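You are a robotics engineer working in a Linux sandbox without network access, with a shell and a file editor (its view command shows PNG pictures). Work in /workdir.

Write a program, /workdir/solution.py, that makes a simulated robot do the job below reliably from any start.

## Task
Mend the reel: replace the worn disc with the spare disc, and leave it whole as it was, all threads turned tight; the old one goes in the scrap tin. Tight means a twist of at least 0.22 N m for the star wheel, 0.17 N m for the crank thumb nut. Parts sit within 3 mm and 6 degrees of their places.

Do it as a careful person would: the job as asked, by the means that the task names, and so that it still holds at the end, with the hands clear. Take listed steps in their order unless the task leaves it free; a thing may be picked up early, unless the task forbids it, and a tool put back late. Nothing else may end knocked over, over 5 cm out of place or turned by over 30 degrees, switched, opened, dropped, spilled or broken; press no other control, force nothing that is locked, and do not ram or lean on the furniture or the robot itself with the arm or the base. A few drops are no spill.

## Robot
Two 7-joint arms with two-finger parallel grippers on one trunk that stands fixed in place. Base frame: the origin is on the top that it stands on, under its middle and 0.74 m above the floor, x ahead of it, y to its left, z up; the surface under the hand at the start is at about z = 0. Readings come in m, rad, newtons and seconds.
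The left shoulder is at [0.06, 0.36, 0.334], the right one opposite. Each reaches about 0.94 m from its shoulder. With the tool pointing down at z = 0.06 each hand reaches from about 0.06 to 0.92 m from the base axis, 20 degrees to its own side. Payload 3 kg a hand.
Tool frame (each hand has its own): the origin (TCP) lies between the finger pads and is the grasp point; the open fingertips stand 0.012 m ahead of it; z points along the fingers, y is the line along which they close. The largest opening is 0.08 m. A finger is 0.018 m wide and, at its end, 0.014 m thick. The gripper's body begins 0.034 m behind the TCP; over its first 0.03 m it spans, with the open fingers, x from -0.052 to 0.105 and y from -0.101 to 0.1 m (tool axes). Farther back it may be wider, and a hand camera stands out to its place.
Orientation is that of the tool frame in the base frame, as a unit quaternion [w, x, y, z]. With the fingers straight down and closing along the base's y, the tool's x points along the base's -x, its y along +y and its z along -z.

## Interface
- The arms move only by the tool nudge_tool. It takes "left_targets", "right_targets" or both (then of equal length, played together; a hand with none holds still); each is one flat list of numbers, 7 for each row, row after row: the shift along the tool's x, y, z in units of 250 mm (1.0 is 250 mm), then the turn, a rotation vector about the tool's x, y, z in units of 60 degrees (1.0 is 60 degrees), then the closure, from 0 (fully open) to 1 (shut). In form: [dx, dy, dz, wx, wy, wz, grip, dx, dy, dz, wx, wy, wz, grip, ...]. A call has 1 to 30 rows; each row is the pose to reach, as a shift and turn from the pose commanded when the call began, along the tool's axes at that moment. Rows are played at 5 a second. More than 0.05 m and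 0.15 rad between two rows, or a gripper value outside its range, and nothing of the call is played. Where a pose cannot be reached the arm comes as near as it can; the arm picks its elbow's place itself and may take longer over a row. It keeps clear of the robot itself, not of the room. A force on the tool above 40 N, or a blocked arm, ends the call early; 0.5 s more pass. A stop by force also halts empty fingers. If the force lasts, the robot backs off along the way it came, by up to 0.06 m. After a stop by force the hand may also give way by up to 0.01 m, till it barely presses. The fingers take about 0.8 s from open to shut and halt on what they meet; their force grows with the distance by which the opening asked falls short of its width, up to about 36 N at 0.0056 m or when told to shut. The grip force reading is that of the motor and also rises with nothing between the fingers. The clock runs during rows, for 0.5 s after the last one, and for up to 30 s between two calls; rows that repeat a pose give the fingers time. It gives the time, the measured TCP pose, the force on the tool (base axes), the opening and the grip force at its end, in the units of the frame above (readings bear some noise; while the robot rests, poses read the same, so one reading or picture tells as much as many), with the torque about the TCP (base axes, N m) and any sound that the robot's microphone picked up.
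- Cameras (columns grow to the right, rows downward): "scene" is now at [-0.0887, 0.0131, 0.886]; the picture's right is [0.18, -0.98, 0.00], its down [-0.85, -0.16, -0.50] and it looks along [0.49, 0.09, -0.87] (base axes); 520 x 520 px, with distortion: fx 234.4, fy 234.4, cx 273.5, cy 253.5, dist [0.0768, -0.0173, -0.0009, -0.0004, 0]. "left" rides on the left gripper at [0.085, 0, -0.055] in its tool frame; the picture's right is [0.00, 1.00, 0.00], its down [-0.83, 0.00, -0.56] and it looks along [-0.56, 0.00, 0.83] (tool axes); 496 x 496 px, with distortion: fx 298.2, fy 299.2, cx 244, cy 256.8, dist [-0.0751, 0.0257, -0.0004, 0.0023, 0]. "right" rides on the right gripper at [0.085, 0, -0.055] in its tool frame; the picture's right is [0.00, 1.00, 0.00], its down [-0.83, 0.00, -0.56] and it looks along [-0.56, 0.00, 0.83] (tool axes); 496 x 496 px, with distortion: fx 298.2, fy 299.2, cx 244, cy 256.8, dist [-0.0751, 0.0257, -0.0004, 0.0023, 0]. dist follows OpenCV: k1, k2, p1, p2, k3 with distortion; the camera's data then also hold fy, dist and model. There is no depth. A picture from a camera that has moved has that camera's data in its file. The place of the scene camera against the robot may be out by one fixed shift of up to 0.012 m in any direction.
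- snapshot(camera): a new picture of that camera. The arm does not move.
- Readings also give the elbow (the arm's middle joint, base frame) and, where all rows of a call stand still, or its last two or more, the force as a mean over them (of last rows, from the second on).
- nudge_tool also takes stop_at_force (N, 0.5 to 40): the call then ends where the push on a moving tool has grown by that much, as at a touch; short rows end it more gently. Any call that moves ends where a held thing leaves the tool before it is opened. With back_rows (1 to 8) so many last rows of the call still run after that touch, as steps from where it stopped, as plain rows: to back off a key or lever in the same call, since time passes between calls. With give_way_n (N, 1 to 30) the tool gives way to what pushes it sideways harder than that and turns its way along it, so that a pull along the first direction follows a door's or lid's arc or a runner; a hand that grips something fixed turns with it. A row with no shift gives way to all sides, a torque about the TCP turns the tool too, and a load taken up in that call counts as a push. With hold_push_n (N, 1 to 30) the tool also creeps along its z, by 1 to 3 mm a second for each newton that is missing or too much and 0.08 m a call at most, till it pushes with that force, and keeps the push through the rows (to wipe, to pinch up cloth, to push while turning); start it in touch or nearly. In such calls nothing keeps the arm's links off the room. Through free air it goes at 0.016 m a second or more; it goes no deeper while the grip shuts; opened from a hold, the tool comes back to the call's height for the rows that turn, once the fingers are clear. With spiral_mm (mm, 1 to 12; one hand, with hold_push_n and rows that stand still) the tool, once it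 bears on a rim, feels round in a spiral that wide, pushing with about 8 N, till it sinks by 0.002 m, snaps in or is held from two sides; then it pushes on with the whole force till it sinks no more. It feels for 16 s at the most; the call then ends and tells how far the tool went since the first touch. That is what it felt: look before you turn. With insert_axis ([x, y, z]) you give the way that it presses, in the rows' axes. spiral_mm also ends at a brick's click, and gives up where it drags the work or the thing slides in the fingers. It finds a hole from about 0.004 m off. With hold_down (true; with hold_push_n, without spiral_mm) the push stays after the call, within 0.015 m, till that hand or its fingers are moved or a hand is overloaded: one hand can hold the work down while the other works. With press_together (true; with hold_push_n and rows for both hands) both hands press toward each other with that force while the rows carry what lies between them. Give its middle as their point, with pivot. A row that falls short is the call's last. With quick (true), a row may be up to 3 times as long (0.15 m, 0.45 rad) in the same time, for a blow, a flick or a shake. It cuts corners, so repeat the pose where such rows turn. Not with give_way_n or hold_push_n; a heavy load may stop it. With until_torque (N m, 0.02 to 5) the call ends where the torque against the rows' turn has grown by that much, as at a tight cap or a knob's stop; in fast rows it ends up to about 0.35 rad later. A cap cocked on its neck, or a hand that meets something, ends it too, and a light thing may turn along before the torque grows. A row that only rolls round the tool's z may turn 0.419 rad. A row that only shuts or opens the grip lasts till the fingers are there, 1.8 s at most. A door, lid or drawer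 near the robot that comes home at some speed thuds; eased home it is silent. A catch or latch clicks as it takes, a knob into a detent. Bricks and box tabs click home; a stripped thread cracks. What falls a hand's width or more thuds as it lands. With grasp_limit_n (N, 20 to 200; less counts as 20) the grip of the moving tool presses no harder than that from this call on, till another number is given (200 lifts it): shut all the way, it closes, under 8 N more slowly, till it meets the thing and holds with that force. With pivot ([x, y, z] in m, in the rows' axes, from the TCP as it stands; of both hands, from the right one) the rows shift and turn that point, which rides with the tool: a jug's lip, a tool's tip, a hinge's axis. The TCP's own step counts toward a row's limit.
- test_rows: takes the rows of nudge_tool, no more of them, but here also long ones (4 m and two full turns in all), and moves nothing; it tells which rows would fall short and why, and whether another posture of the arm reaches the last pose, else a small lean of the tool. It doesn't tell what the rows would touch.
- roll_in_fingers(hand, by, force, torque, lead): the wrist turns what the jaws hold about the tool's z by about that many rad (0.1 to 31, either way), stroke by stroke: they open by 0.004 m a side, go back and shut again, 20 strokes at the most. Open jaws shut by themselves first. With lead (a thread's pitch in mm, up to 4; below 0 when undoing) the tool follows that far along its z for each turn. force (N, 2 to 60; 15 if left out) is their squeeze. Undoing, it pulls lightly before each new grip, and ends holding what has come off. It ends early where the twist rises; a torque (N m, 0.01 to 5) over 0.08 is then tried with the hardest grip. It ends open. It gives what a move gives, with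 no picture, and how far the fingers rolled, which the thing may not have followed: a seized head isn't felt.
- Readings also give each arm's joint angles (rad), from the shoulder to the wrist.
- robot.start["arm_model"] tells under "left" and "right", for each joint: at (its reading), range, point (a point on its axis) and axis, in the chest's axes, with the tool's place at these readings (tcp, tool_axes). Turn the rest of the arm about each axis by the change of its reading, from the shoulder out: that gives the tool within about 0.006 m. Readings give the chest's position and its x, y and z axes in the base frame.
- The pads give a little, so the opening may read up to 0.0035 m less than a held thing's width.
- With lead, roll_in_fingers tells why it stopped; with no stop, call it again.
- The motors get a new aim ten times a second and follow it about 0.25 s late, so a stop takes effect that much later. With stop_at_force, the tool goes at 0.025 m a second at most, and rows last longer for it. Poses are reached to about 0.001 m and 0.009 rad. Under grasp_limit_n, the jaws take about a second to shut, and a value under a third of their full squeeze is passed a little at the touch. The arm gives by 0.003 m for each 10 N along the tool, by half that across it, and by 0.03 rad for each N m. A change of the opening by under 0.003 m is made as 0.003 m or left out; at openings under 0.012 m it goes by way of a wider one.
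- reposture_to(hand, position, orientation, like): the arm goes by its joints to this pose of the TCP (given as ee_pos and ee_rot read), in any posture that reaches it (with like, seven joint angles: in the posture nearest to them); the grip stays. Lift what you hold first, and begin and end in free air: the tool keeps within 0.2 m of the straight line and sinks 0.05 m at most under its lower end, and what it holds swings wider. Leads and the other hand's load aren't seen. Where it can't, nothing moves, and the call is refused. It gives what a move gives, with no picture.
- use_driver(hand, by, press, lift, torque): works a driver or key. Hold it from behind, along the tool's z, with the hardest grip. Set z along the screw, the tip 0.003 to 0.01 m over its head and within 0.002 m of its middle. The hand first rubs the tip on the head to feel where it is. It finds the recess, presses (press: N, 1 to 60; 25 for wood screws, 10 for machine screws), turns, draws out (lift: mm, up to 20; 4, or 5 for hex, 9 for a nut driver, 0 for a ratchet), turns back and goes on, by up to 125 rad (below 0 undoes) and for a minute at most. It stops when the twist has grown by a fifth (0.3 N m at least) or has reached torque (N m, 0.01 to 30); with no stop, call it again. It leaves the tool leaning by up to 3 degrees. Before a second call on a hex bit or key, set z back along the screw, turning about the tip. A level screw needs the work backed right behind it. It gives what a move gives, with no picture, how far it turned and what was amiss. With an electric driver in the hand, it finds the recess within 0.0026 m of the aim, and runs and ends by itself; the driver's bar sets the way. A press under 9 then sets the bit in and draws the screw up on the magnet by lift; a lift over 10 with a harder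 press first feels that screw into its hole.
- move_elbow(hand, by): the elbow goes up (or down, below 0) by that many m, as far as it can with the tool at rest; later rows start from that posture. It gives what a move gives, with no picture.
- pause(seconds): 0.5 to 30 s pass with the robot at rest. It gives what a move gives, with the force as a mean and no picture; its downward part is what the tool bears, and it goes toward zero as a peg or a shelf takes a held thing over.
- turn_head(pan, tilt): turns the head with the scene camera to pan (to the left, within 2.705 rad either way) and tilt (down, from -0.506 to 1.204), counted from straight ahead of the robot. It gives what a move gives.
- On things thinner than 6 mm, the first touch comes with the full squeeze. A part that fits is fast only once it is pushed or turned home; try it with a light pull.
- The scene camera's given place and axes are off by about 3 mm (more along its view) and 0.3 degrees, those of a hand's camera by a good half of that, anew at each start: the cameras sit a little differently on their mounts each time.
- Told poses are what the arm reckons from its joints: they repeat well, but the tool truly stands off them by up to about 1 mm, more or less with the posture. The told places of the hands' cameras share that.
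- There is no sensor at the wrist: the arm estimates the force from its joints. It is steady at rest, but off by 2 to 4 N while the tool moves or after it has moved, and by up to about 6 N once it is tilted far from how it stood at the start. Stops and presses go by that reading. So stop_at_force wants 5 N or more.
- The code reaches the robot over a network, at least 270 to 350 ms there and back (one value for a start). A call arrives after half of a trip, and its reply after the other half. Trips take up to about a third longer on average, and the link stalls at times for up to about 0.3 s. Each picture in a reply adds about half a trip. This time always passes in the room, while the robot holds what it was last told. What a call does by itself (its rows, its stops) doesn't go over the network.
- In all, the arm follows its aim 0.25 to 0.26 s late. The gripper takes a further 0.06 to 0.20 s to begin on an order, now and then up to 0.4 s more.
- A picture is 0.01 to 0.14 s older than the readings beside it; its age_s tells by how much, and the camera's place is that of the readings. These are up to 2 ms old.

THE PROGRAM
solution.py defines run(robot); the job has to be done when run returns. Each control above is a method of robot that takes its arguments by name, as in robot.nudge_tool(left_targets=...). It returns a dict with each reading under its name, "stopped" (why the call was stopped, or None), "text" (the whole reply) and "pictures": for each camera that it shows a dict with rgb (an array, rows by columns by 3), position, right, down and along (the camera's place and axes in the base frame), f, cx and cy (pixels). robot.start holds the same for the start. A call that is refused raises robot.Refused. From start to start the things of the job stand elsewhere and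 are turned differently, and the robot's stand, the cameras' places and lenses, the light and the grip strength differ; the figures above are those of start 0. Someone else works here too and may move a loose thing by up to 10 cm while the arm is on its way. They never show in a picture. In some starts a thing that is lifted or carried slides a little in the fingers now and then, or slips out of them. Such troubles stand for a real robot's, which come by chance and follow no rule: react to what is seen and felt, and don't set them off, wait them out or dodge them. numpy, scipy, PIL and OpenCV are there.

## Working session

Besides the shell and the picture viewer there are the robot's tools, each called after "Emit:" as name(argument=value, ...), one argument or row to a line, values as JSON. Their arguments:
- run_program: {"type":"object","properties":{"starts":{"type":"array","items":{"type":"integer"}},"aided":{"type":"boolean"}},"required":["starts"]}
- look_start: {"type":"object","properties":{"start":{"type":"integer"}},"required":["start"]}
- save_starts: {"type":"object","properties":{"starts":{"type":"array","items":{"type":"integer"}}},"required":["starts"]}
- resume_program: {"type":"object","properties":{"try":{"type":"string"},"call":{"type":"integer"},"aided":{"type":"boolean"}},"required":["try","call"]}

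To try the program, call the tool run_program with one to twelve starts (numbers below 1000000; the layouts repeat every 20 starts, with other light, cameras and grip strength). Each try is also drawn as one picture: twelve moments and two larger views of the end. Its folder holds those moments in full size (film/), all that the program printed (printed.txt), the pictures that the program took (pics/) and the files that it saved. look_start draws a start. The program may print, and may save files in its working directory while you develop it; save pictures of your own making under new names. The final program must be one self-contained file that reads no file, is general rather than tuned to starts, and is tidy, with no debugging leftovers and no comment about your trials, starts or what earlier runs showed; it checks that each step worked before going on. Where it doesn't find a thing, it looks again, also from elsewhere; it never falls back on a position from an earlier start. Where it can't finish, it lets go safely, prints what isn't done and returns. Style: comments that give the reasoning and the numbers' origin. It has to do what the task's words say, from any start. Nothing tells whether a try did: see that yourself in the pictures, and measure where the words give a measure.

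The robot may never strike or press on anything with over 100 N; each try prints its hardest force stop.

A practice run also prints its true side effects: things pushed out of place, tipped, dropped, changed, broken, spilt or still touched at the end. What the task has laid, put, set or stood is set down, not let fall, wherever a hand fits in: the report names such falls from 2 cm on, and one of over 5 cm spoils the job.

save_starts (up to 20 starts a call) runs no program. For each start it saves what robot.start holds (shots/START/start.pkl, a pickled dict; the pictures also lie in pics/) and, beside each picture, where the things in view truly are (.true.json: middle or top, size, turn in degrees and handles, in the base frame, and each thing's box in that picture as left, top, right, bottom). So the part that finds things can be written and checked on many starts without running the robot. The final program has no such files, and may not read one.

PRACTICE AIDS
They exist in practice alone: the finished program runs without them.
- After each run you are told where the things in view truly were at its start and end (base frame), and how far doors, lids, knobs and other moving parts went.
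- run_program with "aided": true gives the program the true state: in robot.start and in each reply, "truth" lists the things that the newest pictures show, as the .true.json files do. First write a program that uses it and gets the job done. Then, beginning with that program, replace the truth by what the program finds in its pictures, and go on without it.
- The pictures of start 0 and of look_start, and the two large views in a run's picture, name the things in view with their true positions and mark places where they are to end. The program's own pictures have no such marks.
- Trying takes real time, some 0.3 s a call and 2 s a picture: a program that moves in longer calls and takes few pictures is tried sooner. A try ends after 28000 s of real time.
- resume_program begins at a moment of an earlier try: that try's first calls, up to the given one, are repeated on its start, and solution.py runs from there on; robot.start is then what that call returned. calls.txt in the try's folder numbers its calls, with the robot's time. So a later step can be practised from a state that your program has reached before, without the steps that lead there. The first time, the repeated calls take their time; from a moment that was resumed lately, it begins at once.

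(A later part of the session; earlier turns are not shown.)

```bash
cd /workdir; cat src/c_room.py
```

```text
# ---------------------------------------------------------------------------------------------
# Keeping clear of things

def block(xs, ys, zs, step):
    """Points on the faces of a box given in mm."""
    grid = np.stack(np.meshgrid(*[np.linspace(a, b, int(np.ceil((b - a) / step)) + 1)
                                  for a, b in (xs, ys, zs)]), -1).reshape(-1, 3)
    return grid[((grid == grid.min(0)) | (grid == grid.max(0))).any(1)] * MM


# The gripper's body in tool axes, from its data sheet and from pictures of it: palm, motor
# housing, box, camera with its bracket, and wrist.
BODY = np.vstack([block((-21, 21), (-102, 102), (-64, -34), 10),
                  block((-33, 33), (-102, 102), (-105, -64), 14),
                  block((-53, -28), (-35, 35), (-86, -47), 10),
                  block((74, 114), (-24, 24), (-86, -49), 10),
                  block((30, 80), (-24, 24), (-90, -68), 12),
                  block((-46, 46), (-46, 46), (-200, -105), 16)])


def hand_points(opening):
    """The hand in tool axes. A finger is 14 mm thick at the pad and stands 26 mm out higher up."""
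    finger = []
    for z in np.arange(12, -37, -4.0):
        out = np.interp(-z, [4, 25], [14.5, 26])
        finger += [(x, y, z) for x in (-9.5, -3, 3, 9.5) for y in np.linspace(0, out, 5)]
    finger = np.array(finger) * MM + [0, opening / 2, 0]
    return np.vstack([finger, finger * [1, -1, 1], BODY])


def footprints(thing, place):
    return [(outline * MM @ spin(place.yaw)[:2, :2].T + place.at[:2], place.at[2] + top * MM)
            for outline, top in thing.solids]


class HeightMap:
    """The height of whatever stands on the bench, grown by a margin. The hand comes down from
    above, so a pose that is over the map has a clear way to it as well."""
    CELL, CORNER, SIZE = 2 * MM, np.array([-0.3, -0.8]), 800
    # The robot's post and the feet of its two arms, with the left arm's shoulder.
    ROBOT = [(circle(0, 0, 0.06), 1.0), (circle(0.06, 0.36, 0.14), 0.45), (circle(0.06, -0.36, 0.12), 0.2)]

    def __init__(self, places, margin):
        self.top = np.full((self.SIZE, self.SIZE), -1.0, np.float32)
        solids = self.ROBOT + [s for thing, place in places.items() for s in footprints(thing, place)]
        for outline, top in sorted(solids, key=lambda solid: solid[1]):
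            cv2.fillPoly(self.top, [self.cells(outline)], float(top + margin / 2))
        across = 2 * round(margin / self.CELL) + 1
        self.top = cv2.dilate(self.top, cv2.getStructuringElement(cv2.MORPH_ELLIPSE, (across, across)))

    def cells(self, points):
        return np.clip(np.rint((points[..., :2] - self.CORNER) / self.CELL), 0, self.SIZE - 1).astype(np.int32)

    def clears(self, points):
        cells = self.cells(points)
        return bool((points[:, 2] > self.top[cells[:, 1], cells[:, 0]]).all())

    def room(self, spots):
        """Distance from each spot to the nearest thing."""
        cells = self.cells(spots)
        away = cv2.distanceTransform((self.top < 0).astype(np.uint8), cv2.DIST_L2, 5)
        return away[cells[:, 1], cells[:, 0]] * self.CELL


def arm_points(arm, angles):
    """The underside of the wrist and of the forearm's outer half, taken as 75 mm in radius."""
    joints = arm.forward(angles)[2]
    spine = np.vstack([np.linspace((joints[3] + joints[4]) / 2, joints[4], 6),
                       np.linspace(joints[4], joints[6], 4)])
    shell = np.vstack([np.c_[circle(0, 0, r, 12), np.full(12, -np.sqrt(0.075 ** 2 - r ** 2))]
                       for r in (0.0, 0.04, 0.065, 0.075)])
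    return (spine[:, None] + shell).reshape(-1, 3)




@dataclass
class Approach:
    """A hand pose, the point above it from where the hand comes down, and the joint angles there."""
    p: np.ndarray
    axes: np.ndarray
    above: np.ndarray
    angles: np.ndarray
    ease: float     # rad to the nearest joint limit, less if the hand cannot start from high up


def easiest(ways):
    return sorted(filter(None, ways), key=lambda way: -way.ease)


class Bench:
    """What stands where, and where that leaves room for the hand."""

    def __init__(self, arm):
        self.arm, self.places = arm, {}

    def on_reel(self, part):
        return part in self.places and self.places[part].at[2] == part.seat

    def heights(self, margin, but=None):
        return HeightMap({t: place for t, place in self.places.items() if t is not but}, margin)

    def approach(self, heights, at, heading, tilt, anchor, opening):
        """The pose that brings the tool's point `anchor` to `at`, if the hand can come down to it."""
        axes = hand_axes(heading, tilt)
        p = at - axes @ anchor
        if not heights.clears(p + hand_points(opening) @ axes.T):
            return None
        low = self.arm.posture(p, axes)
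        if low is None or not heights.clears(arm_points(self.arm, low)):
            return None
        # Near its own foot the arm cannot lift the hand far without throwing the elbow back.
        for z in (HOVER, 0.28, 0.22, 0.16):
            above = np.r_[p[:2], max(p[2], z)]
            high = self.arm.posture(above, axes, low)
            if high is not None:
                play = np.abs(np.array([low, high])[:, :, None] - self.arm.limits).min()
                return Approach(p, axes, above, high, play - (HOVER - z))
        return None

    def clear_swing(self, start, end):
        """Whether the hand, with 15 mm more for a load, passes over everything between two postures."""
        heights, hand = self.heights(0.02), hand_points(0.08)
        poses = (self.arm.forward(angles)[:2] for angles in np.linspace(start, end, 25))
        return all(heights.clears(p + hand @ axes.T - 0.015 * UP) for p, axes in poses)

    def twist(self, part):
        """The crank is held with the camera on the knob's side, where it sees its direction best,
        unless the wrist then lacks the 40 degrees either way that the nut needs."""
        reel = self.places[REEL]
        if part is CRANK and abs(wrap(reel.yaw - self.arm.easy_heading(reel.at))) > 115:
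            return 180.0
        return part.twist

    def at_reel(self, part, anchor, headings):
        """Ways to hold a part at its seat. The grips are laid out to fit the reel and its stack."""
        heights = HeightMap({t: place for t, place in self.places.items() if t is LEAFLET}, 0.02)
        at = self.places[REEL].at + part.seat * UP
        return easiest(self.approach(heights, at, heading, part.tilt, anchor, part.opening)
                       for heading in headings)

    def grips(self, part, tilt):
        """Ways to take a part from the bench, first those that leave a wide berth."""
        place = self.places[part]
        headings = place.yaw - self.twist(part) + np.arange(0, 360, part.period or 10)
        for margin, ease in ((0.016, 0.4), (0.005, 0.0)):
            heights = self.heights(margin, but=part)
            ways = easiest(self.approach(heights, place.at, heading, tilt, part.anchor(tilt), part.opening)
                           for heading in headings)
            yield from (way for way in ways if way.ease > ease)

    def spots(self, heights, radius):
        """Free spots, the best first: close to other things so as to save room, but away from the
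        tin and the spare disc, round which the leaning hand needs some 0.17 m."""
        # The robot stands square on the top, so that reaches as far to the sides as its two feet,
        # and as far ahead as anything stands on it.
        ahead = max(outline[:, 0].max() for thing, place in self.places.items()
                    for outline, _ in footprints(thing, place))
        grid = np.mgrid[0.18:min(ahead, 0.8) - radius:0.02, -0.36:0.29:0.02].reshape(2, -1).T
        room = heights.room(grid)
        cost = room + 0.3 * np.linalg.norm(grid - self.places[REEL].at[:2], axis=1) + 0.2 * grid[:, 1]
        for thing in (TIN, SPARE):
            if thing in self.places and not self.on_reel(thing):
                cost += 4 * np.maximum(0, 0.17 - np.linalg.norm(grid - self.places[thing].at[:2], axis=1))
        return [np.r_[grid[i], 0.0] for i in np.argsort(cost) if room[i] > radius + 0.02]

    def parkings(self, held, retake):
        """Ways to stand the held part on the bench so that a hand leaning `retake` can get it again."""
        part = held.part
        for margin, ease in ((0.016, 0.45), (0.007, 0.2)):
            heights = self.heights(margin)

            def best(spot, tilt, anchor):
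                ways = easiest(self.approach(heights, spot, heading, tilt, anchor, part.opening)
                               for heading in range(0, 360, 20))
                return [way for way in ways[:1] if way.ease > ease]

            for spot in self.spots(heights, 0.06 if part is CRANK else part.width / 2 + 4 * MM):
                if retake == held.tilt or best(spot, retake, part.anchor(retake)):
                    yield from best(spot, held.tilt, held.anchor)

    def into_tin(self, held):
        """Ways to lay the held disc in the tin. The rim may keep a leaning hand a little above the
        floor; the jaws then open by only 4 mm a side, or they would wedge the tin."""
        tin, heights = self.places[TIN], self.heights(4 * MM)
        for gap, ease in ((0, 0.4), (4, 0.4), (8, 0.4), (0, 0), (4, 0), (8, 0), (12, 0)):
            ways = easiest(self.approach(heights, tin.at + spin(heading) @ [ahead, 0, TIN_FLOOR + gap * MM],
                                         heading, held.tilt, held.anchor, TIN_OPENING)
                           for heading in tin.yaw + np.arange(0, 360, 10) for ahead in (0, 10 * MM))
            yield from (way for way in ways if way.ease > ease)

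    def overlooks(self, at, height):
        """Ways to have the camera look straight down on a point from that height."""
        heights = self.heights(0.03)
        return easiest(self.approach(heights, np.r_[at[:2], height], heading, CAMERA_TILT, CAMERA, 0.08)
                       for heading in range(0, 360, 30))
```

```bash
cd /workdir; cat src/e_job.py
```

```text
# ---------------------------------------------------------------------------------------------
# The job

class Job:
    def __init__(self, robot):
        self.robot = robot
        self.arm = Arm(robot, 'right')
        self.bench = Bench(self.arm)
        self.places = self.bench.places
        self.held = None
        self.ceiling = HOVER                # where the hand came down from, and goes back up to
        self.camera_shift = np.zeros(3)     # how the camera sits off its told place, in tool axes

    @property
    def shaft(self):
        return self.places[REEL].at

    def load(self):
        """Where the held part is."""
        p, axes = self.arm.measured()
        return Place(p + axes @ self.held.anchor, heading_of(axes) + self.held.twist)

    # Getting about

    def swing(self, way):
        now = np.array(self.arm.read('joint angles'))
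        if not self.bench.clear_swing(now, way.angles):
            detours = (via for via in self.bench.overlooks(self.shaft, 0.5)
                       if self.bench.clear_swing(now, via.angles) and self.bench.clear_swing(via.angles, way.angles))
            via = next(detours, None)
            if via is None or not self.arm.swing(via.above, via.axes, via.angles):
                return False
            self.ceiling = via.above[2]
        return self.arm.swing(way.above, way.axes, way.angles)

    def go_over(self, ways):
        """Swing to above the first of these poses that the robot can come down to; None if none."""
        self.arm.rise(self.ceiling)
        for way in islice(ways, 10):
            if self.swing(way):
                self.ceiling = way.above[2]
                if self.held and self.arm.read('opening') < self.held.part.width / 2:
                    raise Slipped('a part slipped out of the fingers')
                if self.arm.can_reach(way.p):
                    return way
        return None

    def go_to_reel(self, part, anchor, headings):
        way = self.go_over(self.bench.at_reel(part, anchor, headings))
        if way is None:
            raise Trouble(f'the hand cannot get to the seat of the {part.name}')
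        return way

    # Looking

    def look(self):
        picture = self.robot.snapshot(camera='right')['pictures']['right']
        p, axes = self.arm.measured()
        view = View(picture, axes @ self.camera_shift)
        view.hide_hand(p, axes, self.arm.read('opening'))
        return view

    def look_down(self, at, height=0.48):
        """From 0.48 m the picture takes in 0.4 m all round."""
        return self.look() if self.go_over(self.bench.overlooks(at, height)) else None

    def sight(self, thing, reach=0.012, turn=15):
        """Check that a thing is about where it was, and note just where."""
        place = find(self.look(), thing, self.places[thing], reach, turn)
        if place is None:
            raise Trouble(f'the {thing.name} is not where it was')
        self.places[thing] = place
        return place

    def search(self, thing, near):
        """Look for a thing on the bench, first from over `near`, then from all round it."""
        for step in [np.zeros(3)] + [spin(a) @ [0.15, 0, 0] for a in (-90, 0, 180, 90, -45, -135)]:
            view = self.look_down(near + step)
            others = {t: place for t, place in self.places.items() if t is not thing}
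            place = view and find_anywhere(view, thing, others)
            if place:
                self.places[thing] = place
                return True
        return False

    def take_stock(self):
        """Look over the loose things, and go after any that someone has moved."""
        for thing, place in list(self.places.items()):
            if thing in (REEL, LEAFLET) or place.at[2] > 0:
                continue
            view = self.look_down(place.at, 0.42)
            now = view and find(view, thing, place, 0.012, 15)
            if now:
                self.places[thing] = now
            elif not self.search(thing, place.at):
                raise Trouble(f'the {thing.name} is nowhere to be seen')

    def survey(self):
        idle = Arm(self.robot, 'left')
        idle.move(np.array([0.30, 0.50, 0.45]))     # in front of its own shoulder, over everything
        scene = View(self.robot.snapshot(camera='scene')['pictures']['scene'])
        guess = spot_reel(scene)
        view = self.look_down(guess)
        reel = self.places[REEL] = find_anywhere(view, REEL, {})
        for part in STACK:
            self.places[part] = Place(reel.at + part.seat * UP, reel.yaw)
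        self.places[LEAFLET] = find_leaflet([scene, view], reel)
        for thing in (TIN, SPARE):
            if not self.search(thing, reel.at + [0, -0.1, 0]):
                raise Trouble(f'the {thing.name} is nowhere to be seen')
        self.align()

    def align(self):
        reel = self.places[REEL]
        easy = self.arm.easy_heading(reel.at)
        seen = []
        for heading, tilt in ((easy - 90, 0), (easy + 90, 0), (easy + 30, LEAN), (easy - 90, LEAN)):
            way = self.bench.approach(self.bench.heights(0.01), reel.at + 0.235 * UP, heading, tilt, np.zeros(3), 0.08)
            if way and self.go_over([way]):
                self.arm.move(way.p)
                seen.append(find(self.look(), REEL, reel, 0.008, 4))
        self.places[REEL] = seen[0]

    # Holding and letting go

    def close_on(self, part, tilt, z):
        """Shut the jaws on a part whose underside is at height z."""
        if abs(self.arm.jaws(0) - part.width) > 3 * MM:
            self.arm.jaws(part.opening)
            raise Trouble(f'the jaws did not close on the {part.name}')
        p, axes = self.arm.measured()
        anchor = part.anchor(tilt)
        anchor += axes.T @ UP * (z - (p + axes @ anchor)[2])
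        self.held = Held(part, anchor, self.bench.twist(part), tilt)

    def off_in_grip(self):
        """How far the camera sees the held part from where it is taken to be, in tool axes."""
        held, expected = self.held, self.load()
        seen = find(self.look(), held.part, expected, 6 * MM, 10)
        if seen is None or abs(wrap(seen.yaw - expected.yaw, held.part.period or 1)) > 5:
            raise Trouble(f'the {held.part.name} sits awry in the fingers')
        return self.arm.axes.T @ (seen.at - expected.at)

    def let_go(self, opening, place=None):
        part = self.held.part
        self.places[part] = place or self.load()
        self.arm.jaws(opening)
        self.held = None

    def lower(self, z):
        """Down until the load bears, which should be with its underside at z. Gives the rest of
        the way that was not made. A stop high up is tried twice, since noise can cause one."""
        for _ in range(2):
            self.arm.feel(self.arm.p[2] + z - self.load().at[2] - 4 * MM)
            short = self.load().at[2] - z
            if short < 3 * MM:
                break
        return short

    def set_down(self, retake):
        """Stand the held part on the bench, where a hand leaning `retake` can get it again."""
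        part = self.held.part
        way = self.go_over(self.bench.parkings(self.held, retake))
        if way is None:
            raise Trouble(f'there is no room for the {part.name}')
        self.arm.move(way.p + 0.045 * UP)
        if abs(self.lower(0.0)) > 0.01:
            raise Trouble(f'something is in the way of the {part.name}')
        place = self.load()
        self.let_go(part.opening, Place(place.at * [1, 1, 0], place.yaw))
        self.arm.move(self.arm.p + 0.05 * UP)
        self.sight(part)

    def pick_up(self, part, tilts):
        """Take a part from the bench, with the first of these leans that has room."""
        for tilt in tilts:
            way = self.go_over(self.bench.grips(part, tilt))
            if way:
                break
        else:
            raise Trouble(f'the hand cannot get at the {part.name}')
        arm, heading = self.arm, heading_of(way.axes)
        arm.jaws(part.opening)

        def aim(reach):
            place = self.sight(part, reach)
            turn = wrap(place.yaw - self.bench.twist(part) - heading, part.period) if part.period else 0
            axes = hand_axes(heading + turn, tilt)
            return place.at - axes @ part.anchor(tilt), axes

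        p, axes = aim(0.012)
        arm.move(p + 0.05 * UP)
        p, axes = aim(0.008)
        arm.steer(p + 0.035 * UP, axes)
        if not arm.feel(p[2]):
            if arm.p[2] > p[2] + 3 * MM:
                raise Trouble(f'the fingers met something over the {part.name}')
            arm.move(arm.p + MM * UP)
        self.sight(part, 4 * MM)
        self.close_on(part, tilt, 0.0)
        # The jaws have centred it along their line; across that the camera tells where it is.
        self.held.anchor += self.off_in_grip() * [1, 0, 1]
        del self.places[part]
        arm.move(arm.p + 0.04 * UP)

    def get(self, part):
        """Have a part in the hand as it must be held on the reel. Where the leaning hand has no
        room, another one first moves it into the open."""
        self.pick_up(part, (part.tilt, 0, 30, 15, -12) if part.tilt else (0,))
        if self.held.tilt != part.tilt:
            self.set_down(part.tilt)
            self.pick_up(part, (part.tilt,))

    # On the shaft

    def reach_seat(self, part, headings):
        """Put the open jaws round a part on the reel."""
        way = self.go_to_reel(part, part.anchor(part.tilt), headings)
        self.arm.jaws(part.opening)
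        self.arm.move(np.r_[way.p[:2], 0.22])
        self.look()
        if not (self.arm.feel(way.p[2], 8) or self.arm.feel(way.p[2], 6)):
            raise Trouble(f'the fingers met something over the {part.name}')

    def lift_off(self):
        """Draw the held part up the shaft. Its bore can catch under the collar; a wiggle frees it."""
        arm = self.arm
        top = arm.p[2] + STUD_TOP + 0.014 - self.load().at[2]
        line = arm.p.copy()
        for _ in range(6):
            if arm.feel(top, 6):
                self.places.pop(self.held.part, None)
                return
            line[2] = arm.p[2] + 2 * MM
            corners = [line + spin(a) @ [1.5 * MM, 0, 0] for a in (0, 0, 90, 90, 180, 180, 270, 270)]
            arm.play([(p, arm.axes, arm.grip) for p in corners + [line]])
        raise Trouble(f'the {self.held.part.name} sticks on the shaft')

    def slide_on(self, z, slack):
        """Bring the held part down the shaft till its underside is at z, feeling round on each ledge."""
        arm = self.arm
        for _ in range(5):
            if self.lower(z) < slack:
                return
            arm.play([(arm.p, arm.axes, arm.grip)] * 2, hold_push_n=6, spiral_mm=3,
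                     insert_axis=(arm.axes.T @ -UP).tolist())
            arm.p, arm.axes = arm.measured()
        raise Trouble(f'the {self.held.part.name} does not go down the shaft')

    def offer(self, headings):
        """Hold the part just over the shaft, and check that it has not slid in the fingers."""
        arm, held = self.arm, self.held
        way = self.go_to_reel(held.part, held.anchor, headings)
        arm.move(way.p + (STUD_TOP + 0.014 - held.part.seat) * UP)
        if np.linalg.norm(self.off_in_grip()[[0, 2]]) > 1.5 * MM:
            raise Trouble(f'the {held.part.name} slid in the fingers')

    # Threads

    def stroke_middle(self, part):
        if part is NUT:
            return self.places[REEL].yaw - self.bench.twist(CRANK)
        return self.arm.easy_heading(self.shaft)

    def feel_axis(self, part):
        """Shut jaws centre on a threaded part, which tells where the shaft is along their line."""
        p, axes = self.arm.measured()
        line = axes[:, 1] * [1, 1, 0]
        off = line @ (p - self.shaft) + part.aside
        self.places[REEL].at = self.shaft + 0.2 * np.clip(off, -1.5 * MM, 1.5 * MM) * line

    def regrip(self, part, back, z):
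        """Open, roll back and shut again, on a threaded part with its underside at z."""
        arm = self.arm
        axes = hand_axes(heading_of(arm.axes) + back)
        p = self.shaft + z * UP - axes @ part.anchor(0)
        loose = 1 - part.opening / 0.08
        arm.play([(arm.p, arm.axes, loose)] + [(q, turned, loose) for q, turned, _ in arm.roll(back)]
                 + [(p, axes, loose)] * 2)
        self.held = None
        self.close_on(part, 0, z)
        self.feel_axis(part)

    def comes_away(self, part):
        """A pull of 3 mm is 10 N on a thread that still holds, and the hand then hardly rises."""
        arm = self.arm
        low = np.r_[arm.p[:2], arm.measured()[0][2]]
        arm.play([(low + 3 * MM * UP, arm.axes, arm.grip)] * 2)
        free = arm.measured()[0][2] - low[2] > 1.6 * MM and arm.feel(low[2] + 7 * MM, 6)
        if not free:
            arm.play([(low, arm.axes, arm.grip)] * 2)
        return free

    def unscrew(self, part):
        arm, thread = self.arm, THREADS[part]
        first = self.stroke_middle(part) - thread.sweep / 2
        if part is STAR:
            self.go_to_reel(part, part.anchor(0), [first])
            arm.move(np.r_[arm.p[:2], 0.22])
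            first += wrap(self.sight(part, 4 * MM, 36).yaw - part.twist - first, part.period)
        self.reach_seat(part, [first])
        self.close_on(part, 0, part.seat)
        climb = (thread.start - part.seat) * thread.sweep / thread.length
        for stroke in range(1, int(1.6 * thread.length / thread.sweep)):
            arm.play(arm.orbit(self.shaft, thread.sweep, climb))
            self.feel_axis(part)
            if stroke * thread.sweep > 0.7 * thread.length and self.comes_away(part):
                return
            self.regrip(part, -thread.sweep, min(part.seat + stroke * climb, thread.start))
        raise Trouble(f'the {part.name} does not come off')

    def screw_on(self, part):
        arm, thread = self.arm, THREADS[part]
        climb = (thread.start - part.seat) * thread.sweep / thread.length
        for _ in range(4):
            self.offer([self.stroke_middle(part) + thread.sweep / 2])
            self.slide_on(thread.start, 1.5 * MM)
            arm.move(arm.p - MM * UP)       # about 3 N, to let the thread bite
            arm.play(arm.orbit(self.shaft, -thread.sweep, -climb))
            if not self.comes_away(part):
                break
            self.lift_off()
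        else:
            raise Trouble(f'the thread does not take the {part.name}')
        self.places[part] = Place(self.shaft + part.seat * UP)

        # Whole strokes till most of a turn before the seat. What they read is the reading's zero.
        z, running = thread.start - climb, []
        for _ in range(int((thread.length - 250) / thread.sweep) - 1):
            self.regrip(part, thread.sweep, z)
            first = heading_of(arm.axes)
            whole = arm.play(arm.orbit(self.shaft, -thread.sweep, -climb), until_torque=0.4)
            z -= climb
            if not whole:
                break
            running.append(arm.read('torque')[2])
        self.tighten(part, np.median(running) if running else 0.0, first)

    def tighten(self, part, zero, first):
        """Turn in steps and read the twist at rest. At the seat it grows by 0.025 N m a degree."""
        arm, thread = self.arm, THREADS[part]
        twists = [0.0] * 3
        for _ in range(int(900 / thread.sweep)):
            back = round(wrap(first - heading_of(arm.axes) - 120) + 120, 3)
            self.regrip(part, part.period * round(back / part.period) if part.period else back, part.seat)
            turned = 0
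            while turned < thread.sweep:
                step = 2 if max(twists[-2:]) > 0.14 else 6
                arm.play(arm.orbit(self.shaft, -step, 0))
                turned += step
                twists.append(arm.read('torque')[2] - zero)
                if np.mean(twists[-3:]) > thread.aim:
                    print(f'{part.name} tight: {np.mean(twists[-3:]):.2f} N m')
                    self.let_go(part.opening, Place(self.shaft + part.seat * UP, self.load().yaw))
                    return
        raise Trouble(f'the {part.name} does not get tight')

    # The steps

    def headings(self, part):
        return [self.places[REEL].yaw - self.bench.twist(part)] if part is CRANK else range(0, 360, 15)

    def take_off(self, part):
        if part in THREADS:
            self.unscrew(part)
        else:
            self.reach_seat(part, self.headings(part))
            self.close_on(part, part.tilt, part.seat)
        self.lift_off()
        self.off_in_grip()

    def scrap(self):
        """Lay the held disc in the tin. If the leaning hand has no room there, take it upright."""
        way = self.go_over(self.bench.into_tin(self.held))
        if way is None and self.held.tilt:
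            self.set_down(0)
            self.pick_up(WORN, (0,))
            way = self.go_over(self.bench.into_tin(self.held))
        if way is None:
            raise Trouble('the hand cannot get into the tin')
        planned = self.places[TIN].at
        for above in (0.09, 0.05):
            self.arm.move(way.p + self.sight(TIN).at - planned + above * UP)
        self.sight(TIN, 4 * MM)
        self.arm.feel(way.p[2] - MM)
        if self.load().at[2] > TIN_FLOOR + 0.016:
            raise Trouble('the hand met something over the tin')
        self.let_go(TIN_OPENING, Place(self.load().at * [1, 1, 0] + TIN_FLOOR * UP))
        self.arm.feel(self.arm.p[2] + 0.05)
        self.sight(TIN)
        self.sight(WORN, 0.03)

    def remove(self, part):
        self.take_off(part)
        if part is WORN:
            self.scrap()
        else:
            self.set_down(part.tilt)

    def fit(self, part):
        self.get(part)
        if part in THREADS:
            self.screw_on(part)
        else:
            self.offer(self.headings(part))
            self.slide_on(part.seat, 3 * MM)
            self.let_go(part.opening, Place(self.shaft + part.seat * UP, self.load().yaw))
        self.arm.feel(0.22, 8)
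        self.sight(part, 3 * MM)

    def steps(self):
        return ([(self.remove, part) for part in STACK]
                + [(self.fit, part) for part in (SPARE,) + STACK[-2::-1]])
```

```bash
cd /workdir; cat dev/stub.py dev/harness.py dev/build.py dev/cam.py dev/mont.py
```

```text
# ---- dev: truth instead of vision
import pickle, traceback
NAMES = {NUT: 'crank thumb nut', CRANK: 'reel crank', STAR: 'star wheel', SLEEVE: 'spacer sleeve', COVER: 'drag cover', PLATE: 'pressure plate',
         WORN: 'worn disc', SPARE: 'spare disc', TIN: 'troll scrap', LEAFLET: 'leaflet', REEL: 'drag cover'}
class Dev: truth = {}; known = {}; queries = []; snaps = 0; job = None
def true_place(thing, T):
    t = T.get(NAMES[thing])
    if thing is TIN and not t: t = T.get('scrap tin')
    if thing is REEL and not t: t = T.get('crank thumb nut')
    if not t: return None
    c = np.array(t.get('centre', t.get('top')), float); yaw = t['yaw']
    c -= spin(yaw) @ [{CRANK: 0.0125, STAR: 0.00235}.get(thing, 0), 0, 0]
    c[2] = (t.get('foot_top_z') or [0])[0] if thing not in (REEL, TIN, LEAFLET) else 0
    return Place(c, yaw)
def note(view, thing, guess, reach, turn, kind):
    tp = true_place(thing, view.truth); j = Dev.job
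    Dev.queries.append(dict(snap=view.snap, kind=kind, thing=thing.name, guess=guess and (guess.at.copy(), guess.yaw), reach=reach, turn=turn,
        true=tp and (tp.at, tp.yaw), truth=view.truth, hand=getattr(view, 'hand', None), held=j.held and (j.held.part.name, j.held.anchor.copy(), j.held.twist, j.held.tilt),
        places={t.name: (p.at.copy(), p.yaw) for t, p in j.places.items() if p}))
    return tp
class View:
    def __init__(self, picture, shift=0): self.truth = Dev.truth; self.snap = Dev.snaps
    def hide_hand(self, p, axes, opening): self.hand = (p, axes, opening)
def find(view, thing, guess, reach, turn):
    tp = note(view, thing, guess, reach, turn, 'near') or true_place(thing, Dev.known) and (print('  (not in view)', thing.name) or guess)
    if tp is None or np.abs(tp.at - guess.at)[:2].max() > reach: print('  FIND fails', thing.name, tp, guess); return None
    return Place(np.r_[tp.at[:2], guess.at[2]], guess.yaw + wrap(tp.yaw - guess.yaw, thing.period) if thing.period else guess.yaw)
def find_anywhere(view, thing, others): return note(view, thing, None, None, None, 'any')
def spot_reel(scene): return note(scene, REEL, None, None, None, 'scene').at
def find_leaflet(views, reel):
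    return note(views[1], LEAFLET, None, None, None, 'leaflet') or true_place(LEAFLET, Dev.known)


# ---- dev harness
class Spy:
    def __init__(s, robot): s.r = robot; s.start = robot.start; s.Refused = robot.Refused; s.n = 0; s.log = open('trace.txt', 'w'); s.ymin = 0
    def __getattr__(s, name):
        f = getattr(s.r, name)
        def call(**kw):
            try: rep = f(**kw)
            except s.r.Refused as e:
                s.log.write(f'REFUSED {name} {e}\n'); print('  REFUSED', name, str(e)[:200]); raise
            s.n += 1
            if name == 'snapshot':
                Dev.snaps += 1; Dev.truth = {t['name']: t for t in rep.get('truth', [])}; Dev.known.update(Dev.truth)
            who = '/'.join(fr.name for fr in traceback.extract_stack()[-6:-1] if fr.name not in ('play', 'call', 'run'))
            if 'right_ee_pos' in rep:
                g = lambda v, k=1, n=1: ' '.join('%.*f' % (n, x * k) for x in v)
                w, x, y, z = rep['right_ee_rot']; R = Rotation.from_quat([x, y, z, w]).as_matrix(); s.ymin = min(s.ymin, rep['right_elbow'][1])
                s.log.write(f"{s.n} t{rep['t']:.0f} {who} p {g(rep['right_ee_pos'], 1000)} h {heading_of(R):.1f} F {g(rep['right_force'])} Tz {rep['right_torque'][2]} w {rep['right_opening'] * 1000:.1f} ff {rep['right_finger_force']}"
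                            + (f" q {g(rep['right_joint angles'], 1, 2)}" if name == 'reposture_to' or 'rise' in who else '') + f" {(rep.get('stopped') or '')[-110:]} {rep.get('sound') or ''}\n")
                if rep.get('sound'): print('  SOUND', s.n, rep['sound'])
                s.t = rep['t']
            else: s.log.write(f"{s.n} {who} {name} {rep['text'][:160] if name == 'test_rows' else Dev.snaps}\n")
            s.log.flush()
            return rep
        return call
def dump_state(job):
    return dict(places={t.name: (p.at.tolist(), float(p.yaw)) for t, p in job.places.items()}, p=job.arm.p.tolist(), axes=job.arm.axes.tolist(), grip=job.arm.grip, ceiling=float(job.ceiling), shift=job.camera_shift.tolist())
def run(robot):
    robot = Spy(robot); Dev.known.update({t['name']: t for t in robot.start.get('truth', [])}); states = {}
    try:
        first = 0
        if RESUME:
            robot.start = dict(robot.start, arm_model=RESUME['arm_model'])
        job = Dev.job = Job(robot)
        if RESUME:
            things = {t.name: t for t in NAMES}; first = RESUME['step']
            job.places.update({things[n]: Place(np.array(a), y) for n, (a, y) in RESUME['places'].items()})
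            job.arm.p, job.arm.axes, job.arm.grip, job.ceiling, job.camera_shift = np.array(RESUME['p']), np.array(RESUME['axes']), RESUME['grip'], RESUME['ceiling'], np.array(RESUME['shift'])
        else: job.survey()
        for i, (step, part) in enumerate(job.steps()):
            if i < first: continue
            states[i] = dict(dump_state(job), step=i, call=robot.n + (RESUME['call'] if RESUME else 0), arm_model=robot.start['arm_model'])
            print(f'step {i} {step.__name__} {part.name} call {robot.n} t {getattr(robot, "t", 0):.0f} shaft', (job.shaft[:2] * 1000).round(2))
            step(part)
        job.arm.rise(job.ceiling); job.look(); print('DONE', robot.n, robot.t, 'elbow y', robot.ymin)
    except Exception:
        print(traceback.format_exc()[-900:]); job.look(); print({n: (t.get('centre'), t['yaw'], t.get('tilt')) for n, t in Dev.truth.items()})
    pickle.dump(dict(queries=Dev.queries, states=states), open('dev.pkl', 'wb'))
"""build.py MODE [run step]: MODE stub | dev | final"""
import sys,pickle,glob
S='/workdir/src/'; D='/workdir/dev/'; mode=sys.argv[1]; rd=lambda f: open(f).read()
base=rd(S+'a_head.py')+'\n\n'+rd(S+'b_arm.py').rstrip()+'\n\n\n'+rd(S+'c_room.py')
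res='None'
if len(sys.argv)>2:
    d=glob.glob(f'/workdir/runs/{sys.argv[2]}_*')[0]; st=pickle.load(open(glob.glob(d+'/**/dev.pkl',recursive=True)[0],'rb'))['states'][int(sys.argv[3])]; res=repr(st); print(d,'call',st['call'])
if mode=='stub': out=base+rd(D+'stub.py')+rd(S+'e_job.py')+f'\nRESUME = {res}\n'+rd(D+'harness.py')
open('/workdir/solution.py','w').write(out)
import json,cv2,numpy as np
class Cam:
    def __init__(s,d,rgb=None):
        s.p=np.array(d['position'],float); s.R=np.c_[d['right'],d['down'],d['along']].astype(float)
        s.K=np.array([[d['f'],0,d['cx']],[0,d.get('fy',d['f']),d['cy']],[0,0,1.]]); s.D=np.array(d.get('dist',[0]*5),float)
        s.rgb=rgb if rgb is not None else d.get('rgb')
    def proj(s,P):
        P=np.asarray(P,float); c=(P-s.p)@s.R; z=np.maximum(c[...,2],1e-4); x=c[...,0]/z; y=c[...,1]/z; r=x*x+y*y
        k1,k2,p1,p2,k3=s.D; f=1+k1*r+k2*r*r+k3*r**3
        return np.stack([s.K[0,0]*(x*f+2*p1*x*y+p2*(r+2*x*x))+s.K[0,2], s.K[1,1]*(y*f+p1*(r+2*y*y)+2*p2*x*y)+s.K[1,2]],-1)
    def ray(s,uv):
        n=cv2.undistortPoints(np.asarray(uv,float).reshape(-1,1,2),s.K,s.D).reshape(-1,2)
        return np.c_[n,np.ones(len(n))]@s.R.T
    def onz(s,uv,z):
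        r=s.ray(uv); return s.p+r*((z-s.p[2])/r[:,2])[:,None]
def load(f):
    f=f.replace('.png','')
    return Cam(json.load(open(f+'.json')),cv2.imread(f+'.png')[...,::-1].copy())
def ortho(c,o,u,v,ru,rv,res=0.0001,grid=0.005):
    us=np.arange(ru[0],ru[1],res); vs=np.arange(rv[1],rv[0],-res)
    P=np.array(o)+us[None,:,None]*np.array(u)+vs[:,None,None]*np.array(v)
    m=c.proj(P).astype(np.float32); im=cv2.remap(c.rgb,m[...,0],m[...,1],cv2.INTER_CUBIC)[...,::-1].copy()
    im=(255*(im/255.)**0.7).astype(np.uint8)
    if grid:
        ov=im.copy()
        for a in np.arange(np.ceil(ru[0]/grid),ru[1]/grid)*grid:
            x=int(round((a-ru[0])/res)); cv2.line(ov,(x,0),(x,im.shape[0]),(0,255,0),1); cv2.putText(im,'%d'%round(a*1000),(x+2,12),0,0.4,(0,255,255),1)
        for a in np.arange(np.ceil(rv[0]/grid),rv[1]/grid)*grid:
            y=int(round((rv[1]-a)/res)); cv2.line(ov,(0,y),(im.shape[1],y),(0,255,0),1); cv2.putText(im,'%d'%round(a*1000),(2,y-2),0,0.4,(0,255,255),1)
        im=cv2.addWeighted(im,0.75,ov,0.25,0)
    return im
import sys,cv2,numpy as np
def mont(files,out,cols=3,scale=1.0,crop=None,rot=False):
    ims=[]
    for f in files:
        im=cv2.imread(f) if isinstance(f,str) else f
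        if crop: im=im[crop[1]:crop[3],crop[0]:crop[2]]
        if rot: im=im[::-1,::-1]
        im=cv2.resize(im,None,fx=scale,fy=scale,interpolation=cv2.INTER_CUBIC)
        if isinstance(f,str): cv2.putText(im,'/'.join(f.split('/')[-3::2]).replace('.png',''),(3,14),0,0.5,(0,255,255),1)
        ims.append(im)
    h=max(i.shape[0] for i in ims); w=max(i.shape[1] for i in ims)
    ims=[np.pad(i,((0,h-i.shape[0]),(0,w-i.shape[1]),(0,0))) for i in ims]
    while len(ims)%cols: ims.append(np.zeros_like(ims[0]))
    cv2.imwrite(out,np.vstack([np.hstack(ims[i:i+cols]) for i in range(0,len(ims),cols)]))
if __name__=='__main__':
    import argparse
    a=argparse.ArgumentParser(); a.add_argument('files',nargs='+'); a.add_argument('-o',default='/workdir/pics/m.png'); a.add_argument('-c',type=int,default=3); a.add_argument('-s',type=float,default=1); a.add_argument('--crop',type=int,nargs=4); a.add_argument('-r',action='store_true')
    a=a.parse_args(); mont(a.files,a.o,a.c,a.s,a.crop,a.r)
```

```bash
cd /workdir; ls runs; d=$(ls -d runs/021_*); ls $d; tail -20 $d/trace.txt; cat $d/printed.txt; ls $d/pics | tail -8
```

```text
002_start1
003_start0
004_start0
005_start0
006_start0
007_start0
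008_start0
009_start0
010_start0
011_start0
012_start0
013_start0
014_start0
015_start0
016_start0
017_start0
018_start0
019_start0
020_start0
021_start0
calls.txt
dev.pkl
film
film.png
pics
printed.txt
solution.py
trace.txt
261 t579 remove/take_off/lift_off/feel p 351.2 101.9 207.2 h -60.0 F 0.9 -0.6 -1.2 Tz -0.29 w 54.0 ff 36.2  
262 remove/take_off/off_in_grip/look snapshot 23
263 t581 set_down/go_over/rise/move p 350.5 101.8 340.0 h -60.0 F 0.9 0.9 0.1 Tz -0.18 w 54.0 ff 35.6 q 1.16 0.28 0.07 1.71 -0.59 1.70 -0.77  
264 t585 remove/set_down/go_over/swing/swing p 381.6 -301.5 339.8 h 140.1 F -0.5 0.9 -1.0 Tz 0.09 w 54.0 ff 35.9 q -0.09 -0.28 -0.01 2.37 0.42 1.72 0.52  
265 remove/set_down/go_over/can_reach test_rows every row is in reach
266 t588 remove/set_down/move p 381.8 -301.3 61.4 h 140.1 F -2.0 -0.4 -1.4 Tz -0.15 w 54.0 ff 35.8  
267 t592 remove/set_down/lower/feel p 381.7 -301.5 16.8 h 140.1 F -0.8 0.7 1.0 Tz 0.0 w 54.0 ff 35.9 l changed by as much as was asked; the commanded pose now lies on the row's line, as far along as the tool got 
268 t593 remove/set_down/let_go/jaws p 381.6 -301.5 16.8 h 140.2 F -1.1 0.8 0.9 Tz 0.0 w 69.9 ff 0.1  
269 t594 remove/set_down/move p 381.6 -301.0 66.7 h 140.1 F -0.7 -0.2 -2.4 Tz -0.24 w 69.9 ff 0.0  
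270 remove/set_down/sight/look snapshot 24
271 t598 go_to_reel/go_over/rise/move p 381.6 -301.0 340.6 h 140.2 F -2.0 1.1 0.0 Tz -0.13 w 69.9 ff 0.1 q -0.08 -0.28 -0.01 2.37 0.41 1.72 0.52  
272 t601 reach_seat/go_to_reel/go_over/swing/swing p 350.3 102.3 340.1 h -60.0 F 0.2 0.2 0.7 Tz -0.1 w 69.9 ff 0.0 q 1.19 0.29 0.05 1.71 -0.58 1.71 -0.77  
273 take_off/reach_seat/go_to_reel/go_over/can_reach test_rows every row is in reach
274 t603 remove/take_off/reach_seat/jaws p 350.6 101.9 340.1 h -60.2 F 0.0 0.4 1.0 Tz -0.1 w 59.9 ff 0.1  
275 t604 remove/take_off/reach_seat/move p 350.7 102.1 220.2 h -60.2 F 0.0 1.4 0.4 Tz 0.03 w 59.9 ff 0.0  
276 remove/take_off/reach_seat/look snapshot 25
277 t611 remove/take_off/reach_seat/feel p 350.8 102.5 120.5 h -60.2 F 0.0 -0.5 0.8 Tz -0.04 w 59.9 ff 0.0  
278 t613 remove/take_off/close_on/jaws p 350.7 102.5 120.5 h -60.1 F 0.7 -1.0 1.3 Tz -0.06 w 41.4 ff 36.3  
279 t614 remove/take_off/close_on/jaws p 350.7 102.5 120.5 h -60.1 F 0.7 -1.0 1.1 Tz -0.05 w 59.6 ff 0.0  
280 _run_module_as_main/_run_code/<module>/look snapshot 26
step 0 remove thumb nut call 30 t 42 shaft [352. 100.]
step 1 remove crank call 150 t 281 shaft [352.67 100.23]
step 2 remove star wheel call 168 t 318 shaft [352.67 100.23]
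step 3 remove sleeve call 230 t 508 shaft [351.9  100.45]
step 4 remove cover call 248 t 547 shaft [351.9  100.45]
step 5 remove pressure plate call 270 t 594 shaft [351.9  100.45]
Traceback (most recent call last):
  File "solution.py", line 999, in run
    step(part)
    ~~~~^^^^^^
  File "solution.py", line 933, in remove
    self.take_off(part)
    ~~~~~~~~~~~~~^^^^^^
  File "solution.py", line 907, in take_off
    self.close_on(part, part.tilt, part.seat)
    ~~~~~~~~~~~~~^^^^^^^^^^^^^^^^^^^^^^^^^^^^
  File "solution.py", line 669, in close_on
    raise Trouble(f'the jaws did not close on the {part.name}')
<run_path>.Trouble: the jaws did not close on the pressure plate

{'spare disc': ([0.291, -0.066, 0.005], 71.0, 0), 'pressure plate': ([0.352, 0.099, 0.113], -83.0, 0), 'drag cover': ([0.379, -0.3, 0.018], 111.0, 0), 'spacer sleeve': ([0.54, -0.12, 0.008], 169.0, 0), 'reel crank': ([0.21, 0.088, 0.019], 40.0, 0), 'star wheel': ([0.5, -0.282, 0.006], -117.0, 0), 'crank thumb nut': ([0.52, -0.18, 0.008], -177.0, 0), 'troll scrap': (None, -106.0, None), 'leaflet': ([0.576, 0.19, 0.133], -92.0, 0), 'scrap tin': ([0.417, -0.176, 0.014], -106.0, 0)}
305_right.json
305_right.png
314_right.json
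314_right.png
320_right.json
320_right.png
324_right.json
324_right.png
```

```bash
cd /workdir; for r in 012 015 016; do d=$(ls -d runs/${r}_*); echo == $d; grep -i -n "plate\|disc" $d/printed.txt | head -20; done; grep -n -i "plate" dev/e1*.py dev/lib1.py | head -20
```

```text
== runs/012_start0
3:    pressure plate [0.352, 0.099, 0.119] [0.046, 0.046, 0.016] -90.0 0 [0.111, 0.127]
5:    pressure plate [0.352, 0.099, 0.124] [0.046, 0.046, 0.016] -90.0 0 [0.116, 0.133]
7:    pressure plate [0.352, 0.099, 0.131] [0.046, 0.046, 0.016] -90.0 0 [0.123, 0.139]
9:    pressure plate [0.352, 0.099, 0.136] [0.046, 0.046, 0.016] -90.0 0 [0.128, 0.144]
11:    pressure plate [0.352, 0.099, 0.142] [0.046, 0.046, 0.016] -90.0 0 [0.134, 0.15]
13:    pressure plate [0.351, 0.099, 0.148] [0.046, 0.046, 0.016] -90.0 0 [0.14, 0.156]
15:    pressure plate [0.351, 0.099, 0.151] [0.046, 0.046, 0.016] -90.0 1 [0.143, 0.16]
17:    pressure plate [0.352, 0.1, 0.16] [0.046, 0.046, 0.016] -90.0 0 [0.152, 0.168]
19:    pressure plate [0.352, 0.1, 0.166] [0.046, 0.046, 0.016] -90.0 0 [0.158, 0.174]
21:    pressure plate [0.352, 0.1, 0.172] [0.046, 0.046, 0.016] -90.0 0 [0.164, 0.18]
23:    pressure plate [0.352, 0.1, 0.178] [0.046, 0.046, 0.016] -90.0 0 [0.17, 0.186]
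25:    pressure plate [0.352, 0.1, 0.184] [0.046, 0.046, 0.016] -90.0 0 [0.176, 0.192]
27:    pressure plate [0.352, 0.1, 0.189] [0.046, 0.046, 0.016] -90.0 0 [0.181, 0.197]
== runs/015_start0
4:    pressure plate [0.352, 0.1, 0.156] [0.046, 0.046, 0.016] -90.0 0 [0.148, 0.164]
6:    pressure plate [0.351, 0.101, 0.19] [0.046, 0.046, 0.016] -90.0 0 [0.182, 0.198]
10:    pressure plate [0.352, 0.099, 0.155] [0.046, 0.046, 0.016] -89.0 1 [0.147, 0.163]
12:    pressure plate [0.351, 0.1, 0.191] [0.046, 0.046, 0.016] -89.0 1 [0.182, 0.199]
19:    pressure plate [0.352, 0.099, 0.156] [0.046, 0.046, 0.016] -90.0 0 [0.147, 0.164]
21:    pressure plate [0.352, 0.1, 0.19] [0.046, 0.046, 0.016] -90.0 0 [0.182, 0.198]
27:    pressure plate [0.352, 0.1, 0.113] [0.046, 0.046, 0.016] -89.0 0 [0.105, 0.121]
31:    pressure plate [0.352, 0.099, 0.189] [0.046, 0.046, 0.016] -89.0 0 [0.181, 0.197]
41:    pressure plate [0.353, 0.1, 0.155] [0.046, 0.046, 0.016] -89.0 1 [0.147, 0.163]
43:    pressure plate [0.352, 0.099, 0.19] [0.046, 0.046, 0.016] -89.0 1 [0.181, 0.198]
56:    pressure plate [0.352, 0.099, 0.155] [0.046, 0.046, 0.016] -89.0 1 [0.147, 0.164]
60:    pressure plate [0.351, 0.098, 0.189] [0.046, 0.046, 0.016] -90.0 1 [0.181, 0.198]
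75:    pressure plate [0.351, 0.1, 0.169] [0.046, 0.046, 0.016] -89.0 0 [0.161, 0.177]
79:    pressure plate [0.351, 0.1, 0.19] [0.046, 0.046, 0.016] -89.0 0 [0.182, 0.198]
== runs/016_start0
6:at disc t580 p 349.8 99.6 111.8 e -0.1 -0.4 0.2 yaw 179.9 dy -0.1 F 0.6 -0.1 0.4 Tz 0.03 w 59.9 ff 0.1  
9:    worn disc [0.352, 0.099, 0.189] [0.046, 0.046, 0.009] -88.0 0 [0.184, 0.193]
13:    worn disc [0.415, -0.174, 0.22] [0.046, 0.046, 0.009] 4.0 1 [0.215, 0.225]
19:    spare disc [0.291, -0.066, 0.005] [0.046, 0.046, 0.009] 71.0 0 [0.0, 0.009]
22:    spare disc [0.291, -0.066, 0.005] [0.046, 0.046, 0.009] 71.0 0 [0.0, 0.009]
29:    spare disc [0.291, -0.066, 0.005] [0.046, 0.046, 0.009] 71.0 0 [0.0, 0.009]
30:    spare disc [0.291, -0.066, 0.005] [0.046, 0.046, 0.009] 71.0 0 [0.0, 0.009]
dev/e12.py:27:        tr(robot.snapshot(camera='right'), 'plate')
dev/e12.py:29:        tr(robot.snapshot(camera='right'), 'plate')
```

```bash
cd /workdir; head -5 runs/012_start0/printed.txt; head -30 runs/015_start0/printed.txt | cut -c1-200; cat dev/e12.py; python3 dev/mont.py runs/021_start0/pics/320_right.png runs/021_start0/pics/324_right.png -c 2 -s 1.6
```

```text
shut t529 p 350.6 99.7 120.1 e 0.7 -0.3 -0.5 yaw 180.0 dy -0.0 F 0.4 0.8 0.0 Tz -0.07 w 44.8 ff 35.2  
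up t530 p 350.7 99.3 125.6 e 0.8 -0.7 -0.5 yaw 180.0 dy -0.0 F 1.3 -0.5 -0.8 Tz -0.15 w 44.8 ff 35.6  
    pressure plate [0.352, 0.099, 0.119] [0.046, 0.046, 0.016] -90.0 0 [0.111, 0.127]
up t533 p 350.7 99.3 131.5 e 0.8 -0.7 -0.6 yaw 180.0 dy -0.0 F 0.3 1.2 -0.4 Tz -0.27 w 44.8 ff 36.0  
    pressure plate [0.352, 0.099, 0.124] [0.046, 0.046, 0.016] -90.0 0 [0.116, 0.133]
===== s (0, 0)
above t562 p 350.7 100.0 197.1 e 0.0 0.0 0.0 yaw 180.0 dy 0.0 F 0.9 0.7 -0.8 Tz -0.15 w 44.8 ff 35.1  
down t566 p 350.0 100.4 162.7 e -0.7 0.4 0.6 yaw 180.0 dy -0.0 F 0.9 0.5 0.5 Tz -0.09 w 44.8 ff 35.7  
    pressure plate [0.352, 0.1, 0.156] [0.046, 0.046, 0.016] -90.0 0 [0.148, 0.164]
  lift t570 p 349.5 100.9 197.3 e -0.4 0.9 0.2 yaw 180.0 dy -0.0 F 1.8 -1.0 -0.7 Tz -0.09 w 44.8 ff 36.1  
    pressure plate [0.351, 0.101, 0.19] [0.046, 0.046, 0.016] -90.0 0 [0.182, 0.198]
===== s (1.2, 0)
above t576 p 350.9 99.6 196.4 e 0.0 0.0 0.0 yaw 179.9 dy 0.0 F 1.5 0.1 -0.7 Tz -0.08 w 44.8 ff 35.9  
down t580 p 350.8 99.5 162.1 e -0.1 -0.1 -0.0 yaw -179.8 dy 0.2 F 1.6 -0.5 -0.6 Tz 0.05 w 44.8 ff 36.0  
    pressure plate [0.352, 0.099, 0.155] [0.046, 0.046, 0.016] -89.0 1 [0.147, 0.163]
  lift t584 p 349.8 100.2 197.6 e -0.1 0.2 0.5 yaw -179.9 dy 0.1 F -0.5 -0.8 -1.1 Tz -0.14 w 44.8 ff 35.9  
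    pressure plate [0.351, 0.1, 0.191] [0.046, 0.046, 0.016] -89.0 1 [0.182, 0.199]
===== s (0, -1.5)
above t591 p 349.1 97.7 196.9 e 0.0 0.0 0.0 yaw -179.7 dy 0.0 F 0.1 0.5 0.0 Tz -0.15 w 44.8 ff 36.1  
down t593 p 349.5 97.9 184.0 e 0.0 0.0 0.0 yaw -179.7 dy 0.0 F -0.8 0.6 1.0 Tz -0.04 w 44.8 ff 35.5 stopped in row 9 (right hand): the force on the tool changed by as much as was asked; the commanded 
spiral t597 p 350.3 99.3 175.9 e 0.0 0.0 0.0 yaw -179.9 dy 0.0 F 1.5 0.4 0.6 Tz -0.1 w 44.8 ff 35.6 stopped in row 2 (right hand): it sank and bears again, or is held from two sides; the commanded pos
t: 596.8 | left_ee_pos: [0.2999, 0.4998, 0.3995] | left_ee_rot: [0.002, 0.0, 1.0, -0.001] | left_force: [2.5, 0.2, -1.6] | left_mean force: [2.52, 0.24, -1.52] | left_torque: [-0.19, 0.23, 0.21] | lef
down t599 p 350.7 99.7 162.6 e 0.4 0.4 0.5 yaw -179.9 dy 0.1 F 0.5 -0.2 0.5 Tz 0.07 w 44.8 ff 36.3  
    pressure plate [0.352, 0.099, 0.156] [0.046, 0.046, 0.016] -90.0 0 [0.147, 0.164]
  lift t603 p 350.2 99.7 197.0 e 0.3 -0.3 -0.1 yaw -179.9 dy 0.1 F 0.5 1.3 -2.0 Tz -0.4 w 44.8 ff 35.7  
    pressure plate [0.352, 0.1, 0.19] [0.046, 0.046, 0.016] -90.0 0 [0.182, 0.198]
===== s (-2, 0.5)
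above t605 p 348.1 100.6 197.1 e 0.0 0.0 0.0 yaw -179.9 dy 0.0 F 2.3 0.5 -1.4 Tz -0.24 w 44.8 ff 35.4  
down t607 p 347.8 100.7 183.8 e 0.0 0.0 0.0 yaw -179.9 dy 0.0 F 0.7 -0.1 1.2 Tz 0.05 w 44.8 ff 35.9 stopped in row 9 (right hand): the force on the tool changed by as much as was asked; the commanded 
spiral t618 p 350.0 100.2 120.1 e 0.0 0.0 0.0 yaw -179.9 dy 0.0 F 0.9 -0.2 2.2 Tz -0.15 w 44.8 ff 35.8 stopped in row 2 (right hand): it sank and bears again, or is held from two sides; the commanded 
t: 617.7 | left_ee_pos: [0.2999, 0.4998, 0.3995] | left_ee_rot: [0.002, 0.0, 1.0, -0.001] | left_force: [2.7, 0.2, -1.5] | left_mean force: [2.52, 0.29, -1.53] | left_torque: [-0.19, 0.26, 0.21] | lef
    pressure plate [0.352, 0.1, 0.113] [0.046, 0.046, 0.016] -89.0 0 [0.105, 0.121]
  lift t622 p 350.0 99.7 158.2 e 0.0 0.0 0.0 yaw 180.0 dy 0.0 F -0.1 0.3 -0.6 Tz -0.28 w 44.8 ff 35.6 stopped in row 15 (right hand): the force on the tool changed by as much as was asked; the command
  wig t625 p 349.9 99.7 160.6 e -0.1 0.0 0.4 yaw 180.0 dy 0.0 F 1.2 0.9 -1.7 Tz -0.12 w 44.8 ff 35.3  
  lift t628 p 350.4 99.6 196.5 e 0.5 -0.4 -0.6 yaw -179.9 dy 0.1 F 0.2 -0.2 -1.2 Tz -0.2 w 44.8 ff 35.7  
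def lift(A, c, az, z1):
    for k in range(6):
        A.goto(*padpose(c + [0,0,z1], az), step=0.003, stop_at_force=6); A.show('  lift')
        if not A.last['stopped']: return
        p = A.p + [0,0,0.002]
        A.play([(p + [0.0008*np.cos(a), 0.0008*np.sin(a), 0], A.R, 1) for a in np.arange(8)*np.pi/4] + [(p, A.R, 1)]); A.show('  wig'); A.sync()
def run(robot):
    A = Arm(robot, 'right'); A.grip = 1
    c = np.array([0.352, 0.1, 0]); az = 0
    for mode, off in [('s', (0,0)), ('s', (1.2,0)), ('s', (0,-1.5)), ('s', (-2,0.5)), ('w', (1.2,0)), ('w', (0,-1.5)), ('w', (-2,0.5))]:
        print('=====', mode, off)
        o = c + V(*off, 0) * 0.001
        A.free(*padpose(o + [0,0,0.195], az), tol=0.0005); A.show('above')
        for k in range(4):
            pz = padpose(o + [0,0,0.16], az)
            A.goto(V(A.p[0], A.p[1], pz[0][2]), pz[1], step=0.002, stop_at_force=5); A.show('down')
            if not A.last['stopped']: break
            if mode == 's':
                ax = [float(v) for v in A.R.T @ V(0,0,-1)]
                A.play([(A.p, A.R, 1)] * 2, hold_push_n=6, spiral_mm=3, insert_axis=ax); A.sync(); A.show('spiral'); print(A.last['text'][:400].replace('\n', ' | '))
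                if A.p[2] < pz[0][2]: break
            else:
                p = A.p - [0,0,0.001]
                for r in (0.001, 0.002):
                    A.play([(p + [r*np.cos(a), r*np.sin(a), 0], A.R, 1) for a in np.arange(13)*np.pi/6] + [(p, A.R, 1)]); A.show('  wig')
                A.sync()
        tr(robot.snapshot(camera='right'), 'plate')
        lift(A, c, az, 0.195)
        tr(robot.snapshot(camera='right'), 'plate')
        if A.g('opening') < 0.03: break
```

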